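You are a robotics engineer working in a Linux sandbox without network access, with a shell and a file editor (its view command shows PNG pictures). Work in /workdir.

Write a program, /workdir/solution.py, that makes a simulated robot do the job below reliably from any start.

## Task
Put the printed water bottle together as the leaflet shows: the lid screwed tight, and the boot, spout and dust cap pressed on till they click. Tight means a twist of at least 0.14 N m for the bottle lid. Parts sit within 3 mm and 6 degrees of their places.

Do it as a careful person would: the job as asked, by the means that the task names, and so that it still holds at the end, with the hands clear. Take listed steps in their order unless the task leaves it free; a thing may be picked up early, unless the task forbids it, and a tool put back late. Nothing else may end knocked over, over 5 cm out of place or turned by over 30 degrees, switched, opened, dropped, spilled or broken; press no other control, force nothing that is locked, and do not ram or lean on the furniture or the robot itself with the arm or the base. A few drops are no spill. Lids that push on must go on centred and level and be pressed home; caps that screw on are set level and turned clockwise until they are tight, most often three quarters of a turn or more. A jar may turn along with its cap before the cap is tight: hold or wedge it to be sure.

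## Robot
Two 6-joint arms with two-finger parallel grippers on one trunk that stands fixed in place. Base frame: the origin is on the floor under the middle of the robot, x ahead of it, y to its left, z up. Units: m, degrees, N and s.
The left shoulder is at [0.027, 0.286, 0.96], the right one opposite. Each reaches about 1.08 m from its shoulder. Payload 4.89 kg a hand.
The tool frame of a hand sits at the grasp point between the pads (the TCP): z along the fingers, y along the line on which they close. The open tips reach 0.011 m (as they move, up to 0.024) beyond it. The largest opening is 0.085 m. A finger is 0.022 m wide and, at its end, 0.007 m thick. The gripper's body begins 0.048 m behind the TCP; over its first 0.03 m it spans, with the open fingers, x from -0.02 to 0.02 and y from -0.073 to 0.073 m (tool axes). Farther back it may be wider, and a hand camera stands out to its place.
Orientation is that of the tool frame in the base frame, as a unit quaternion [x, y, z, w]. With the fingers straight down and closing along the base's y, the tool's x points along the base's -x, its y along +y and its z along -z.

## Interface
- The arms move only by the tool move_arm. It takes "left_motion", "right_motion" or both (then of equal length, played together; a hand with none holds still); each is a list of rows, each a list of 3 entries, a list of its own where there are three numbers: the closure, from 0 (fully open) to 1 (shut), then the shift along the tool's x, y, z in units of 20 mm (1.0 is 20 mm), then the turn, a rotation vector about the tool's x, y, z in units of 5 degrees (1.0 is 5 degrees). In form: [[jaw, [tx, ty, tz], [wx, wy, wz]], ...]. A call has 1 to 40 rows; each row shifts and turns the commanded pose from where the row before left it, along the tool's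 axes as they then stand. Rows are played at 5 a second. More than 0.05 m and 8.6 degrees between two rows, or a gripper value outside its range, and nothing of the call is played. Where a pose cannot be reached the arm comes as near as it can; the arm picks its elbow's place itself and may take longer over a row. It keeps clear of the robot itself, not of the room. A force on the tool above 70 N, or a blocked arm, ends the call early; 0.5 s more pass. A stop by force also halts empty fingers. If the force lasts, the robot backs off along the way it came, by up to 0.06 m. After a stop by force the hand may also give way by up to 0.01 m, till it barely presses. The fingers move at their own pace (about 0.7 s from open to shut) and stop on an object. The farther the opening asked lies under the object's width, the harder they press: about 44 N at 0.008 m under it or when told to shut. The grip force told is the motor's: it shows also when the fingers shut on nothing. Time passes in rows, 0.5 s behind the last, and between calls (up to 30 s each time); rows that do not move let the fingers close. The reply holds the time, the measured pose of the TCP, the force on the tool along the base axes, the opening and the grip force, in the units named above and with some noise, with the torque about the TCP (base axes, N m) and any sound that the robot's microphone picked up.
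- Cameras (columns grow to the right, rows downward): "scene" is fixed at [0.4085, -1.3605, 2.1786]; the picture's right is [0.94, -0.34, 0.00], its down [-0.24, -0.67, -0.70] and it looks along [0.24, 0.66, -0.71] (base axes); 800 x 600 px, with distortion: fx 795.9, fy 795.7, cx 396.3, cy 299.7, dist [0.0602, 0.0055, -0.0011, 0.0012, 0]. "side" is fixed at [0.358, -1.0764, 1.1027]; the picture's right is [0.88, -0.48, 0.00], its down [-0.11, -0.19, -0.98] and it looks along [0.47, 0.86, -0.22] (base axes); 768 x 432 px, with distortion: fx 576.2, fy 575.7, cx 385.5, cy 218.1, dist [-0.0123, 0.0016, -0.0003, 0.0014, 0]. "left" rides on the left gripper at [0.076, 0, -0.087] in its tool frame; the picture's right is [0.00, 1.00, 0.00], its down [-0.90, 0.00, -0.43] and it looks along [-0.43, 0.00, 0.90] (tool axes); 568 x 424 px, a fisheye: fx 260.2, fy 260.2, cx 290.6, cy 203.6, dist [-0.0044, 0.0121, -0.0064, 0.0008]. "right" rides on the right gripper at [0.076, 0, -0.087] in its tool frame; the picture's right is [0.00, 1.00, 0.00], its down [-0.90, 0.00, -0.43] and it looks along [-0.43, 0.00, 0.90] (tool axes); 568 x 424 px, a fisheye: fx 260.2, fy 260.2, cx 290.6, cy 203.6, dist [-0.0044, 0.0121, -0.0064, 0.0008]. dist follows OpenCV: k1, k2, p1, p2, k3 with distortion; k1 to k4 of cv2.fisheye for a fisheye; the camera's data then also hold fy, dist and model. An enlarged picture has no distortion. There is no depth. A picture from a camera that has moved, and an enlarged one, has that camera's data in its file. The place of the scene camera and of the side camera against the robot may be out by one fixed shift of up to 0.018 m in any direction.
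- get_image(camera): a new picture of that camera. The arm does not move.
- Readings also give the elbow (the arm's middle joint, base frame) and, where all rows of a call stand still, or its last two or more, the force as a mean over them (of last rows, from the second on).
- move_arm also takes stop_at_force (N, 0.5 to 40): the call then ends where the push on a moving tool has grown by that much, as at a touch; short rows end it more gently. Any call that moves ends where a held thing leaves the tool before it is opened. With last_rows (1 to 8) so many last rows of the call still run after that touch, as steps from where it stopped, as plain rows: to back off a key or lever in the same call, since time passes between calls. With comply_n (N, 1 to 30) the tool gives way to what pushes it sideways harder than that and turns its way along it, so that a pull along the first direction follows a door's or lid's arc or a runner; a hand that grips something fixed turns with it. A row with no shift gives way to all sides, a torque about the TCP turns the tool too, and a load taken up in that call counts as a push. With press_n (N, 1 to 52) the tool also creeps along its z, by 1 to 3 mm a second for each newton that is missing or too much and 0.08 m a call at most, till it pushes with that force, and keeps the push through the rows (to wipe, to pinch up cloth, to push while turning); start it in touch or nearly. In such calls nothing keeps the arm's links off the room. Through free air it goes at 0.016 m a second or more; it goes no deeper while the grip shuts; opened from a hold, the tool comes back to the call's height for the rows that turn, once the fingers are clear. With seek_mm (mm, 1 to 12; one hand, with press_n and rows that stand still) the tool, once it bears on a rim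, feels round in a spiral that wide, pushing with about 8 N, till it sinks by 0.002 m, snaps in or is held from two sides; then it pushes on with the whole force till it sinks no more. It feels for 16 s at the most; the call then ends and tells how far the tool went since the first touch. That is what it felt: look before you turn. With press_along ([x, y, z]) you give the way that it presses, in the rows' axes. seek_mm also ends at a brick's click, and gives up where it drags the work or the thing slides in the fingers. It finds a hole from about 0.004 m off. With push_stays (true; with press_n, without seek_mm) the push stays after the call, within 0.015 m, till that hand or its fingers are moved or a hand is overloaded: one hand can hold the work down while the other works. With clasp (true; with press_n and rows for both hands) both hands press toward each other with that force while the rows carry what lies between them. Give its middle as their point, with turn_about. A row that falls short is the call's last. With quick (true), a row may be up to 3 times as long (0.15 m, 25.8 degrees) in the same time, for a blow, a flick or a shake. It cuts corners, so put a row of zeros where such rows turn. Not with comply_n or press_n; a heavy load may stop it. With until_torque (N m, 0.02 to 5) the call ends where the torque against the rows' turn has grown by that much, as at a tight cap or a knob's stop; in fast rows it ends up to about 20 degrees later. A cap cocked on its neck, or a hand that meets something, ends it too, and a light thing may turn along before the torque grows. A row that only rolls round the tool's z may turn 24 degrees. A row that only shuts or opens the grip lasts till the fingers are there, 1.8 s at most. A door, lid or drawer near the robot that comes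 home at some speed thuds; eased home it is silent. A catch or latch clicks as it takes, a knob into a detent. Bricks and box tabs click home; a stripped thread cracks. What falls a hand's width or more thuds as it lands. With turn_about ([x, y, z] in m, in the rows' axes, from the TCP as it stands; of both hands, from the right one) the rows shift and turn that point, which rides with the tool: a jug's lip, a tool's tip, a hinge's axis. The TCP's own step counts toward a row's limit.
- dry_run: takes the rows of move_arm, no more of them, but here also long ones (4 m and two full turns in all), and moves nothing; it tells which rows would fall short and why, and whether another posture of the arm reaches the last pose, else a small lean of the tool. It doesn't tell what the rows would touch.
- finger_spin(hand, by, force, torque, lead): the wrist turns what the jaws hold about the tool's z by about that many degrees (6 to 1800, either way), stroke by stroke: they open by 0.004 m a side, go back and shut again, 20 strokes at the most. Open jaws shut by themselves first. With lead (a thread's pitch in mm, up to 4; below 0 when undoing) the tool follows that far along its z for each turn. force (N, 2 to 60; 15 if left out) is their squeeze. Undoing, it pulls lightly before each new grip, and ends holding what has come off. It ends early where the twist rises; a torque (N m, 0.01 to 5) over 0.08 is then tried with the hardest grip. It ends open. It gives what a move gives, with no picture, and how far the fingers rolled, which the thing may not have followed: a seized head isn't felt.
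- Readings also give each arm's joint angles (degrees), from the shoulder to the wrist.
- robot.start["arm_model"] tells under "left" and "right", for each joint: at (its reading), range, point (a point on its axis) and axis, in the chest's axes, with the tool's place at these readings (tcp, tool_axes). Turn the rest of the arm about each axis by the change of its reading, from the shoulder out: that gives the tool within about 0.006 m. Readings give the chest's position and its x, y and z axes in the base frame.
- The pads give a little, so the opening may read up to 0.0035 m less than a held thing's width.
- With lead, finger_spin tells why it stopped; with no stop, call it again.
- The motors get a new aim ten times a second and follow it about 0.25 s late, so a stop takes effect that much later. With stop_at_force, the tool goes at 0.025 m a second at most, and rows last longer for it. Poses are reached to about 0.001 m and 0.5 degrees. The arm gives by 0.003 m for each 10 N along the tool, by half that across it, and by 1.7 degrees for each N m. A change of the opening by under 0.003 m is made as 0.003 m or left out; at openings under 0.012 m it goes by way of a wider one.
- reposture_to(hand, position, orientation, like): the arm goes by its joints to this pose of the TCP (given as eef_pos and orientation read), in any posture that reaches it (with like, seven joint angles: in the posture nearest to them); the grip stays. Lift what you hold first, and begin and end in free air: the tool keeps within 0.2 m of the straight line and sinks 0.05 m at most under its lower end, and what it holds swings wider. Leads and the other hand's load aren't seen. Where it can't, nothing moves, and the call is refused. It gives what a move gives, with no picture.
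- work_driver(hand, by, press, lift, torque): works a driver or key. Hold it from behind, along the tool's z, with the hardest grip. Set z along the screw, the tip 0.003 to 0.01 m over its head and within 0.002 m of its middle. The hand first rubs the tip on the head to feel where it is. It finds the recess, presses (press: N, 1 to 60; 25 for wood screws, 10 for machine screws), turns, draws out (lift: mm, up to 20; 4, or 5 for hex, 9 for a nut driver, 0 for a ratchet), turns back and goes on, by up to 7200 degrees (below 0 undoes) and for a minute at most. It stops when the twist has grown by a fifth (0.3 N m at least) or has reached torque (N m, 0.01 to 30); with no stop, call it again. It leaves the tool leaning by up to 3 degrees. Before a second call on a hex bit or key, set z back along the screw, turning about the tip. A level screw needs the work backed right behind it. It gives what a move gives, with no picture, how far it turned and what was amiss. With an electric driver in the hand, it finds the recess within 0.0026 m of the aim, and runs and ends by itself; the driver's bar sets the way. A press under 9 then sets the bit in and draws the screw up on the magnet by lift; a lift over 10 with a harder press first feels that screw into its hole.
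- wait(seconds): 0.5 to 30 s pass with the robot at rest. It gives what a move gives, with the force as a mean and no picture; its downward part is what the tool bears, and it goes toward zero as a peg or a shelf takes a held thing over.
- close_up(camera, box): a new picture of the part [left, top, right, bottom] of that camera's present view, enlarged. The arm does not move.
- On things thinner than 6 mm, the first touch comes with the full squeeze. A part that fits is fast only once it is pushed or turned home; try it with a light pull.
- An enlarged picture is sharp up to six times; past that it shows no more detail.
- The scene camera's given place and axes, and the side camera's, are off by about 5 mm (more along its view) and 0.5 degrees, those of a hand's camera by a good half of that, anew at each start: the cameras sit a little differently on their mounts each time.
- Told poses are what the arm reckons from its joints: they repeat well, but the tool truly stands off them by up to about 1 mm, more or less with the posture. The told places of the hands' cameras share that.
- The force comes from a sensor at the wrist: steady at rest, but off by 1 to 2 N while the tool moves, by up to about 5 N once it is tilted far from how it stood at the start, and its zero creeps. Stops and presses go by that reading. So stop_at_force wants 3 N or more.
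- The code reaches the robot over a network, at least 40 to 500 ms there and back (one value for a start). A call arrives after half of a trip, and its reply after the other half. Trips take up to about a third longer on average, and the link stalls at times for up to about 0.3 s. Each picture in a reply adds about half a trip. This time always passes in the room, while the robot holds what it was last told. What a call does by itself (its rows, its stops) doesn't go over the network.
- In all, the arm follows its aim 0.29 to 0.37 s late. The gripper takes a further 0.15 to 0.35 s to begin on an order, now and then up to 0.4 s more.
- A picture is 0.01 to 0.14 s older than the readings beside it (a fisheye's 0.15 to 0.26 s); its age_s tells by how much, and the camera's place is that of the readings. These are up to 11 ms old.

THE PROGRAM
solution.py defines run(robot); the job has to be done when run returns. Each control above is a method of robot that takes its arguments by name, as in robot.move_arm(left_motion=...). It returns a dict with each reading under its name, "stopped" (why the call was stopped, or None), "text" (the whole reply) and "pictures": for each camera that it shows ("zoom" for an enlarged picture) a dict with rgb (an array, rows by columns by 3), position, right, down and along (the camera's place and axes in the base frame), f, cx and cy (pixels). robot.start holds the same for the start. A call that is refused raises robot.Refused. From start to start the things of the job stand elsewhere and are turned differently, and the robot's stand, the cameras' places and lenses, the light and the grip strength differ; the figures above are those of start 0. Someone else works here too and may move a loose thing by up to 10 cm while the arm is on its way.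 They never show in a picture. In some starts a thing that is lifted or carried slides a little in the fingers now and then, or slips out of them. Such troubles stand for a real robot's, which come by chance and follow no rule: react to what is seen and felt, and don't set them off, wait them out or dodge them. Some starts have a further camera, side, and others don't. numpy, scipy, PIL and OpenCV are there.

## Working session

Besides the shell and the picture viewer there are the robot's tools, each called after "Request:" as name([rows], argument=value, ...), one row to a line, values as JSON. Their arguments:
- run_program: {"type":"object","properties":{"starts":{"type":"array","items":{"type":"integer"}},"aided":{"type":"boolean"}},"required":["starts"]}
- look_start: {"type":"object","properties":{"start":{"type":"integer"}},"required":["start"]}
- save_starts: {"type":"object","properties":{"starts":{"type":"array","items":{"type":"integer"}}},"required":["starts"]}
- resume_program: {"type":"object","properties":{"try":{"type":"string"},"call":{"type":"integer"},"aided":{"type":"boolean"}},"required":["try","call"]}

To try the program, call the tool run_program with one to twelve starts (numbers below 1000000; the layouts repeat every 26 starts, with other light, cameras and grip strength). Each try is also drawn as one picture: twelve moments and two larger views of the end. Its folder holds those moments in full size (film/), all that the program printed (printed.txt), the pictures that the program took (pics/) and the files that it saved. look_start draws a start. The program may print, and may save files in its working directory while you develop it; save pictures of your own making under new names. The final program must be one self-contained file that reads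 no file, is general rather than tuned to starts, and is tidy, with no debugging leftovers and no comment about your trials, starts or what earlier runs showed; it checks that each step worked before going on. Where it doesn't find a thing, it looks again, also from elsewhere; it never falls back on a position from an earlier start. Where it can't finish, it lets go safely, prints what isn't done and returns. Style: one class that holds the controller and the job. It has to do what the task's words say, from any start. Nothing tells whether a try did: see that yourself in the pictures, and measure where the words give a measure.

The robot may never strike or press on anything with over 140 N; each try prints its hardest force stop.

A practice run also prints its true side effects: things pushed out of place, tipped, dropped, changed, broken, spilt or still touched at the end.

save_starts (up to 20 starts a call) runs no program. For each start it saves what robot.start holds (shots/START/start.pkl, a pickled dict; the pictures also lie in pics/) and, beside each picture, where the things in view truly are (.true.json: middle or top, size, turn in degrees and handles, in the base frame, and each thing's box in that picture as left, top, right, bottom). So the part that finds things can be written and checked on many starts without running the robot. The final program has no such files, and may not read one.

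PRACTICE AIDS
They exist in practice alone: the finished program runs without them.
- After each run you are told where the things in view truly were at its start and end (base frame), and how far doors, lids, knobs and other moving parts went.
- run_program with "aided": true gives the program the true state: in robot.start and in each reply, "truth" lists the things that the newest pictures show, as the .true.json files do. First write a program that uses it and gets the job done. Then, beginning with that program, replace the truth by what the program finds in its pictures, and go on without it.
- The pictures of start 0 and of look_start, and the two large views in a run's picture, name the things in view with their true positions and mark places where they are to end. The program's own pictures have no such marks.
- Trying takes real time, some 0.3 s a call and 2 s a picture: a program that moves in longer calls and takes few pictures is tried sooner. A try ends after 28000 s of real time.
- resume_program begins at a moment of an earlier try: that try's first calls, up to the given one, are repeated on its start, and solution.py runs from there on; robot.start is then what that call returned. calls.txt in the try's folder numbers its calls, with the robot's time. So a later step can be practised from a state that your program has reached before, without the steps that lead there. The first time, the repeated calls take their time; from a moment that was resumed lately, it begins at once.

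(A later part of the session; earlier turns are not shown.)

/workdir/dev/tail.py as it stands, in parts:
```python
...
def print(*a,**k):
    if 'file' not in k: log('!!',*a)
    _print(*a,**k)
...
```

View /workdir/runs/061_start3112/film.png

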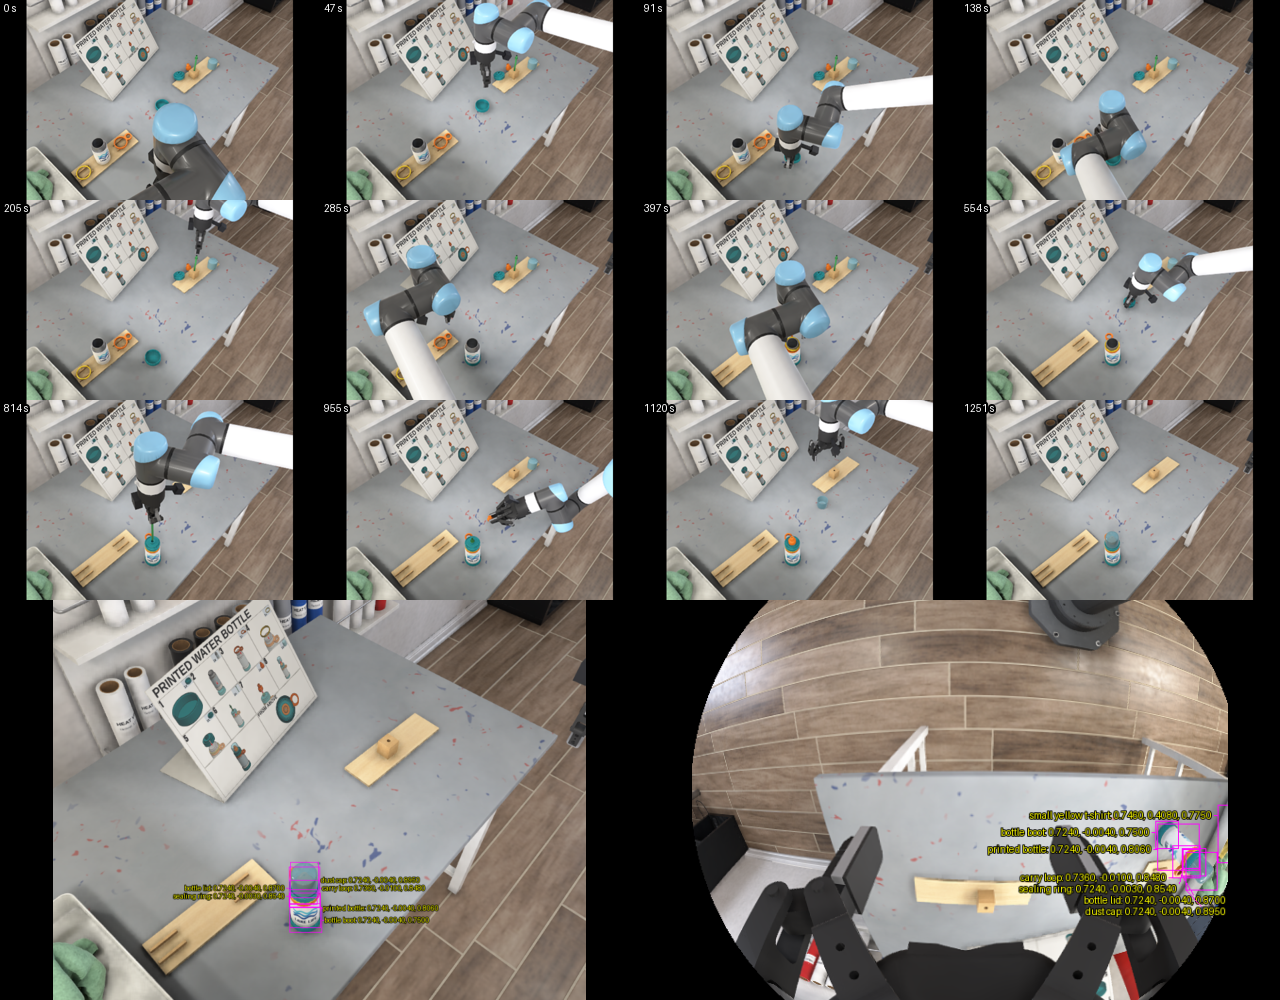

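Request:
run_program(starts=[3213,3314,3415,3516,3617,3718])

```text
start 3213: the program ran to its end; ended at 1085 s after 423 calls; force stops 0; side effects: none; picture: runs/062_start3213/film.png
truly, at the start (base frame, m): bottle boot middle [0.903, -0.092, 0.75], turned -19.0 degrees; carry loop middle [0.876, 0.107, 0.76], turned -81.0 degrees; sealing ring middle [0.848, 0.295, 0.758], turned -81.0 degrees; drinking straw middle [0.884, -0.386, 0.815], turned -90.0 degrees; printed bottle middle [0.861, 0.208, 0.81], turned -81.0 degrees; bottle lid middle [0.917, -0.294, 0.761], turned 37.0 degrees; drinking spout middle [0.81, -0.423, 0.752], turned 93.0 degrees; dust cap middle [0.833, -0.486, 0.768], turned 160.0 degrees; bottle parts board middle [0.863, 0.194, 0.748], turned -81.0 degrees; small yellow t-shirt middle [0.747, 0.508, 0.775], its own corners (two of the hem, then the upper outer ends) [[0.669, 0.501, 0.745], [0.741, 0.511, 0.745], [0.798, 0.407, 0.745], [0.693, 0.583, 0.745]], the middle of its top edge [0.832, 0.483, 0.749], 21% lying open; lid parts board middle [0.883, -0.41, 0.764], turned -90.0 degrees
truly, at the end (base frame, m): bottle boot middle [0.745, 0.001, 0.75], turned -7.0 degrees; carry loop middle [0.757, -0.004, 0.848], turned -25.0 degrees; sealing ring middle [0.745, 0.001, 0.854], turned -138.0 degrees; drinking straw middle [0.745, 0.001, 0.833], turned -29.0 degrees; printed bottle middle [0.745, 0.001, 0.806], turned -139.0 degrees; bottle lid middle [0.745, 0.001, 0.87], turned 47.0 degrees; drinking spout middle [0.745, 0.001, 0.893], turned -32.0 degrees; dust cap middle [0.745, 0.001, 0.895], turned -137.0 degrees; small yellow t-shirt middle [0.747, 0.508, 0.775], its own corners (two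 of the hem, then the upper outer ends) [[0.669, 0.501, 0.745], [0.741, 0.511, 0.745], [0.798, 0.407, 0.745], [0.693, 0.583, 0.745]], the middle of its top edge [0.832, 0.483, 0.749], 21% lying open
the boot slipped out of the fingers; trying again
the sealing ring slipped out of the fingers; trying again
the fingers met something at the sealing ring; trying again
The bottle is put together.

start 3314: the program ran to its end; ended at 956 s after 387 calls; force stops 0; side effects: none; picture: runs/062_start3314/film.png
truly, at the start (base frame, m): bottle boot middle [0.908, -0.046, 0.75], turned 8.0 degrees; carry loop middle [0.881, 0.18, 0.76], turned -91.0 degrees; sealing ring middle [0.885, 0.37, 0.758], turned -91.0 degrees; drinking straw middle [0.878, -0.311, 0.815], turned -91.0 degrees; printed bottle middle [0.911, 0.266, 0.776], turned 3.0 degrees; bottle lid middle [0.907, -0.221, 0.761], turned 30.0 degrees; drinking spout middle [0.93, -0.348, 0.76], turned -9.0 degrees; dust cap middle [0.867, -0.404, 0.769], turned -165.0 degrees; small yellow t-shirt middle [0.747, 0.558, 0.775], its own corners (two of the hem, then the upper outer ends) [[0.669, 0.551, 0.745], [0.741, 0.561, 0.745], [0.798, 0.457, 0.745], [0.693, 0.633, 0.745]], the middle of its top edge [0.832, 0.533, 0.749], 21% lying open; lid parts board middle [0.878, -0.335, 0.764], turned -91.0 degrees; shirt tote middle [0.852, 0.545, 0.77], turned -90.0 degrees; bottle parts board middle [0.882, 0.268, 0.748], turned -91.0 degrees; small green t-shirt middle [0.956, 0.552, 0.776], its own corners (two of the hem, then the upper outer ends) [[0.938, 0.544, 0.765], [0.959, 0.538, 0.745], [0.975, 0.612, 0.745], [0.98, 0.448, 0.752]], the middle of its top edge [1.019, 0.548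, 0.745], 20% lying open
truly, at the end (base frame, m): bottle boot middle [0.744, -0.001, 0.75], turned 57.0 degrees; carry loop middle [0.757, -0.004, 0.848], turned -13.0 degrees; sealing ring middle [0.744, 0.0, 0.854], turned -143.0 degrees; drinking straw middle [0.744, -0.001, 0.833], turned -32.0 degrees; printed bottle middle [0.744, 0.0, 0.806], turned 15.0 degrees; bottle lid middle [0.744, 0.0, 0.87], turned 23.0 degrees; drinking spout middle [0.744, 0.0, 0.893], turned 63.0 degrees; dust cap middle [0.744, 0.0, 0.895], turned -58.0 degrees; small yellow t-shirt middle [0.747, 0.558, 0.775], its own corners (two of the hem, then the upper outer ends) [[0.669, 0.551, 0.745], [0.741, 0.561, 0.745], [0.798, 0.457, 0.745], [0.693, 0.633, 0.745]], the middle of its top edge [0.832, 0.533, 0.749], 21% lying open
The bottle is put together.

start 3415: the program ran to its end; ended at 1034 s after 412 calls; force stops 0; side effects: none; picture: runs/062_start3415/film.png
truly, at the start (base frame, m): bottle boot middle [0.878, -0.035, 0.75], turned 16.0 degrees; carry loop middle [0.876, 0.158, 0.76], turned -92.0 degrees; sealing ring middle [0.884, 0.348, 0.758], turned -92.0 degrees; drinking straw middle [0.878, -0.326, 0.815], turned -90.0 degrees; printed bottle middle [0.841, 0.259, 0.776], turned -152.0 degrees; bottle lid middle [0.906, -0.223, 0.76], turned -172.0 degrees; drinking spout middle [0.88, -0.515, 0.752], turned 42.0 degrees; dust cap middle [0.823, -0.288, 0.767], turned 179.0 degrees; lid parts board middle [0.878, -0.35, 0.764], turned -90.0 degrees; bottle parts board middle [0.88, 0.246, 0.748], turned -92.0 degrees; small yellow t-shirt middle [0.747, 0.558, 0.775], its own corners (two of the hem, then the upper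 outer ends) [[0.669, 0.551, 0.745], [0.741, 0.561, 0.745], [0.798, 0.457, 0.745], [0.693, 0.633, 0.745]], the middle of its top edge [0.832, 0.533, 0.749], 21% lying open
truly, at the end (base frame, m): bottle boot middle [0.749, -0.003, 0.75], turned 35.0 degrees; carry loop middle [0.761, -0.008, 0.848], turned -18.0 degrees; sealing ring middle [0.748, -0.003, 0.855], turned -156.0 degrees; drinking straw middle [0.749, -0.002, 0.834], turned -25.0 degrees; printed bottle middle [0.749, -0.003, 0.806], turned -37.0 degrees; bottle lid middle [0.749, -0.003, 0.871], turned 167.0 degrees; drinking spout middle [0.749, -0.003, 0.893], turned 62.0 degrees; dust cap middle [0.749, -0.003, 0.895], turned -117.0 degrees; small yellow t-shirt middle [0.747, 0.558, 0.775], its own corners (two of the hem, then the upper outer ends) [[0.669, 0.551, 0.745], [0.741, 0.561, 0.745], [0.798, 0.457, 0.745], [0.693, 0.633, 0.745]], the middle of its top edge [0.832, 0.533, 0.749], 21% lying open
the bottle slipped out of the fingers; trying again
The bottle is put together.

start 3516: the program ran to its end; ended at 1022 s after 395 calls; force stops 0; side effects: none; picture: runs/062_start3516/film.png
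truly, at the start (base frame, m): bottle boot middle [0.894, -0.177, 0.75], turned 1.0 degrees; carry loop middle [0.866, 0.008, 0.76], turned -87.0 degrees; sealing ring middle [0.858, 0.197, 0.758], turned -87.0 degrees; drinking straw middle [0.875, -0.481, 0.815], turned -91.0 degrees; printed bottle middle [0.899, 0.1, 0.777], turned 3.0 degrees; bottle lid middle [0.88, -0.361, 0.76], turned -133.0 degrees; drinking spout middle [0.927, -0.553, 0.759], turned 100.0 degrees; dust cap middle [0.843, -0.632, 0.768], turned -54.0 degrees; small yellow t-shirt middle [0.746, 0.408, 0.775], its own corners (two of the hem, then the upper outer ends) [[0.669, 0.401, 0.745], [0.741, 0.411, 0.745], [0.797, 0.307, 0.745], [0.692, 0.483, 0.745]], the middle of its top edge [0.831, 0.384, 0.749], 21% lying open; bottle parts board middle [0.862, 0.096, 0.748], turned -87.0 degrees
truly, at the end (base frame, m): bottle boot middle [0.731, -0.01, 0.75], turned 33.0 degrees; carry loop middle [0.744, -0.016, 0.848], turned -22.0 degrees; sealing ring middle [0.732, -0.01, 0.854], turned -143.0 degrees; drinking straw middle [0.731, -0.01, 0.833], turned -14.0 degrees; printed bottle middle [0.731, -0.01, 0.806], turned -135.0 degrees; bottle lid middle [0.731, -0.01, 0.87], turned 97.0 degrees; drinking spout middle [0.731, -0.01, 0.893], turned -155.0 degrees; dust cap middle [0.731, -0.01, 0.895], turned 17.0 degrees; small yellow t-shirt middle [0.746, 0.408, 0.775], its own corners (two of the hem, then the upper outer ends) [[0.669, 0.401, 0.745], [0.741, 0.411, 0.745], [0.797, 0.307, 0.745], [0.692, 0.483, 0.745]], the middle of its top edge [0.831, 0.384, 0.749], 21% lying open
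the boot slipped out of the fingers; trying again
the dust cap slipped out of the fingers; trying again
The bottle is put together.

start 3617: the program ran to its end; ended at 1030 s after 402 calls; force stops 0; side effects: none; picture: runs/062_start3617/film.png
truly, at the start (base frame, m): bottle boot middle [0.866, -0.005, 0.75], turned 32.0 degrees; carry loop middle [0.887, 0.219, 0.76], turned -91.0 degrees; sealing ring middle [0.892, 0.409, 0.758], turned -91.0 degrees; drinking straw middle [0.863, -0.273, 0.815], turned -87.0 degrees; printed bottle middle [0.856, 0.333, 0.776], turned 19.0 degrees; bottle lid middle [0.897, -0.194, 0.761], turned 142.0 degrees; drinking spout middle [0.88, -0.32, 0.763], turned -47.0 degrees; dust cap middle [0.904, -0.395, 0.769], turned 48.0 degrees; bottle parts board middle [0.889, 0.307, 0.748], turned -91.0 degrees; small yellow t-shirt middle [0.747, 0.608, 0.775], its own corners (two of the hem, then the upper outer ends) [[0.669, 0.601, 0.745], [0.741, 0.611, 0.745], [0.798, 0.507, 0.745], [0.693, 0.683, 0.745]], the middle of its top edge [0.832, 0.583, 0.749], 21% lying open
truly, at the end (base frame, m): bottle boot middle [0.75, -0.003, 0.75], turned 11.0 degrees; carry loop middle [0.761, -0.009, 0.848], turned -28.0 degrees; sealing ring middle [0.75, -0.003, 0.855], turned -157.0 degrees; drinking straw middle [0.75, -0.004, 0.834], turned -26.0 degrees; printed bottle middle [0.75, -0.003, 0.806], turned 122.0 degrees; bottle lid middle [0.75, -0.003, 0.871], turned 124.0 degrees; drinking spout middle [0.75, -0.003, 0.893], turned 97.0 degrees; dust cap middle [0.75, -0.003, 0.895], turned 106.0 degrees; small yellow t-shirt middle [0.747, 0.608, 0.775], its own corners (two of the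 hem, then the upper outer ends) [[0.669, 0.601, 0.745], [0.741, 0.611, 0.745], [0.798, 0.507, 0.745], [0.693, 0.683, 0.745]], the middle of its top edge [0.832, 0.583, 0.749], 21% lying open
the boot has been moved; trying again
The bottle is put together.

start 3718: the program ran to its end; ended at 975 s after 406 calls; force stops 0; side effects: none; picture: runs/062_start3718/film.png
truly, at the start (base frame, m): bottle boot middle [0.86, -0.106, 0.75], turned -6.0 degrees; carry loop middle [0.891, 0.109, 0.76], turned -83.0 degrees; sealing ring middle [0.869, 0.297, 0.758], turned -83.0 degrees; drinking straw middle [0.873, -0.38, 0.815], turned -88.0 degrees; printed bottle middle [0.879, 0.21, 0.81], turned -83.0 degrees; bottle lid middle [0.827, -0.263, 0.758], turned -111.0 degrees; drinking spout middle [0.903, -0.298, 0.763], turned 81.0 degrees; dust cap middle [0.927, -0.537, 0.766], turned -15.0 degrees; bottle parts board middle [0.881, 0.196, 0.748], turned -83.0 degrees; small yellow t-shirt middle [0.747, 0.508, 0.775], its own corners (two of the hem, then the upper outer ends) [[0.669, 0.501, 0.745], [0.741, 0.511, 0.745], [0.798, 0.407, 0.745], [0.693, 0.583, 0.745]], the middle of its top edge [0.832, 0.483, 0.749], 21% lying open
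truly, at the end (base frame, m): bottle boot middle [0.748, -0.001, 0.75], turned 16.0 degrees; carry loop middle [0.761, -0.005, 0.848], turned -17.0 degrees; sealing ring middle [0.747, -0.001, 0.855], turned -137.0 degrees; drinking straw middle [0.748, -0.001, 0.834], turned -26.0 degrees; printed bottle middle [0.748, -0.001, 0.806], turned -136.0 degrees; bottle lid middle [0.748, -0.001, 0.871], turned -25.0 degrees; drinking spout middle [0.748, -0.001, 0.893], turned 158.0 degrees; dust cap middle [0.748, -0.001, 0.895], turned 108.0 degrees; small yellow t-shirt middle [0.747, 0.508, 0.775], its own corners (two of the hem, then the upper outer ends) [[0.669, 0.501, 0.745], [0.741, 0.511, 0.745], [0.798, 0.407, 0.745], [0.693, 0.583, 0.745]], the middle of its top edge [0.832, 0.483, 0.749], 21% lying open
the boot isn't where it was put; trying again
The bottle is put together.
```

```bash
cd /workdir && cmp solution.py old/final3.py && for r in runs/06[12]_*; do cmp solution.py $r/solution.py; done; echo same
python3 - <<'E'
import glob,ast
from PIL import Image, ImageDraw
R=sorted(glob.glob('runs/06[12]_*')); o=Image.new('RGB',(4*400,3*300))
for i,r in enumerate(R):
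    m=Image.open(r+'/film.png').convert('RGB').crop((53,600,586,1000)).resize((400,300)); ImageDraw.Draw(m).text((4,4),r[-4:],fill='red'); o.paste(m,(i%4*400,i//4*300))
o.save('m1.png')
src=open('solution.py').read(); t=ast.parse(src)
names=[n.id for n in ast.walk(t) if isinstance(n,ast.Name) and isinstance(n.ctx,ast.Load)]+[n.attr for n in ast.walk(t) if isinstance(n,ast.Attribute)]
print('unused defs',[n.name for n in ast.walk(t) if isinstance(n,ast.FunctionDef) and n.name not in names])
print('unused consts',[x.id for n in t.body if isinstance(n,ast.Assign) for x in ast.walk(n) if isinstance(x,ast.Name) and isinstance(x.ctx,ast.Store) and x.id not in names])
print('classes',[n.name for n in t.body if isinstance(n,ast.ClassDef)])
E
grep -n -i -E "truth|open\(|pickle|debug|trial|start [0-9]|run 0|TODO" solution.py; grep -n "print(" solution.py; awk 'length>120' solution.py; for r in runs/06[12]_*; do echo "$r: $(tr '\n' '|' < $r/printed.txt)"; done
```

```text
same
unused defs ['__init__']
unused consts []
classes ['Assembler']
1416:                print(f"{trouble}; trying again")
1422:            print("The bottle is put together.")
1424:            print(f"Not done: {', '.join(part.name for part in PARTS if part not in self.mounted)}; {trouble}.")
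1430:            print(f"The arm stays where it is: {trouble}.")
runs/061_start2607: the lid has been moved; trying again|The bottle is put together.|
runs/061_start2708: The bottle is put together.|
runs/061_start2809: The bottle is put together.|
runs/061_start2910: The bottle is put together.|
runs/061_start3011: the straw slipped out of the fingers; trying again|the dust cap slipped out of the fingers; trying again|The bottle is put together.|
runs/061_start3112: the spout slipped out of the fingers; trying again|the dust cap slipped out of the fingers; trying again|The bottle is put together.|
runs/062_start3213: the boot slipped out of the fingers; trying again|the sealing ring slipped out of the fingers; trying again|the fingers met something at the sealing ring; trying again|The bottle is put together.|
runs/062_start3314: The bottle is put together.|
runs/062_start3415: the bottle slipped out of the fingers; trying again|The bottle is put together.|
runs/062_start3516: the boot slipped out of the fingers; trying again|the dust cap slipped out of the fingers; trying again|The bottle is put together.|
runs/062_start3617: the boot has been moved; trying again|The bottle is put together.|
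runs/062_start3718: the boot isn't where it was put; trying again|The bottle is put together.|
```

View /workdir/m1.png

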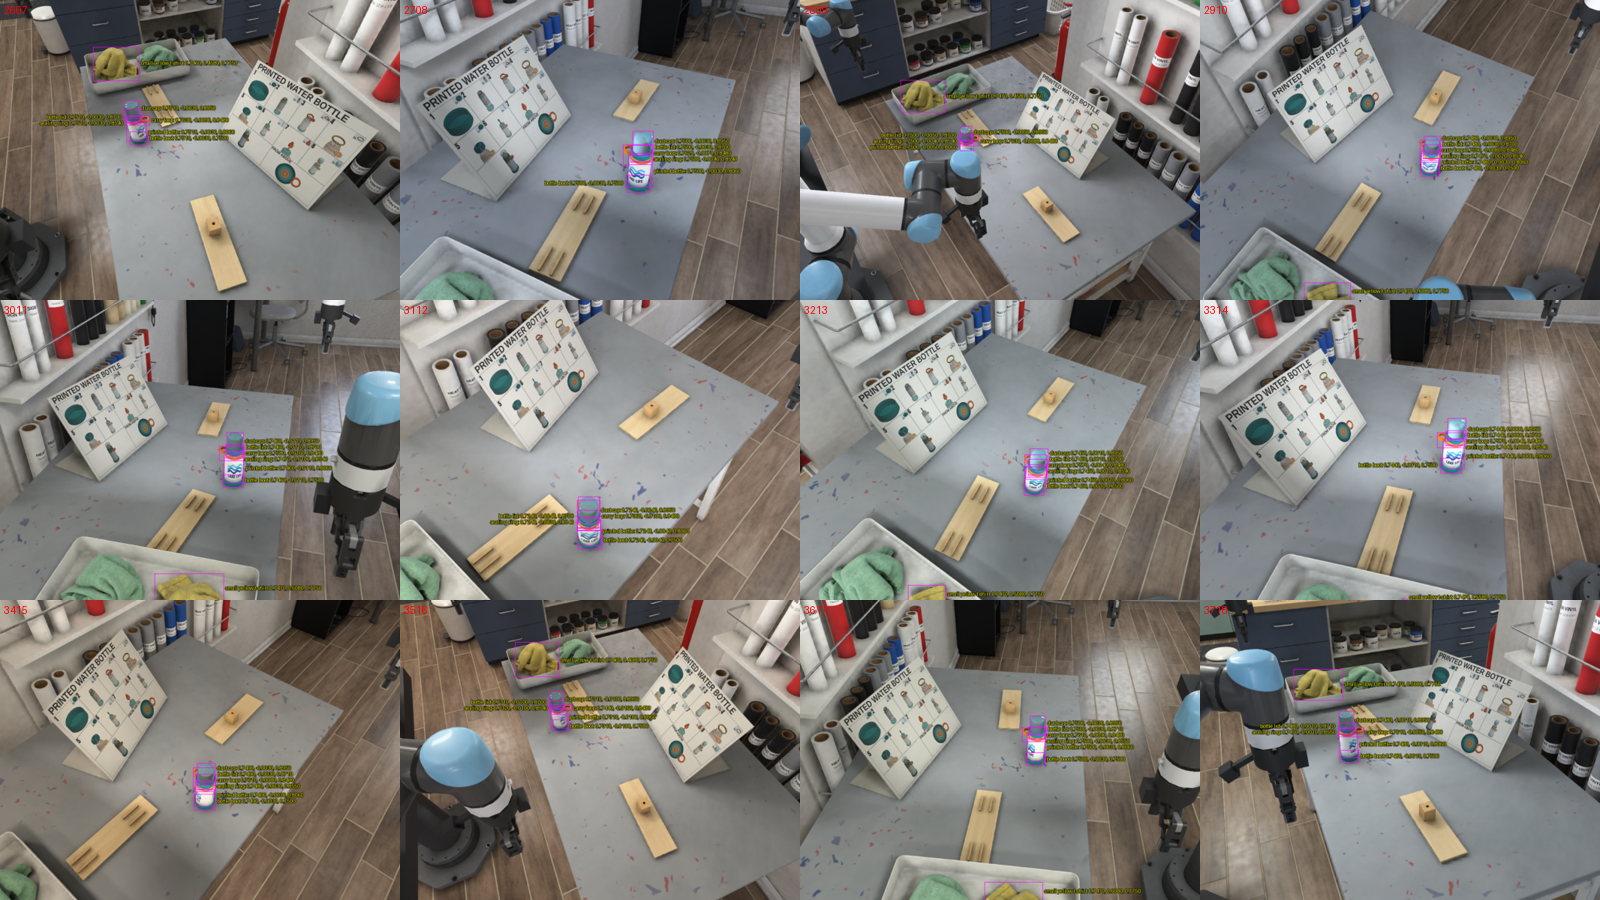

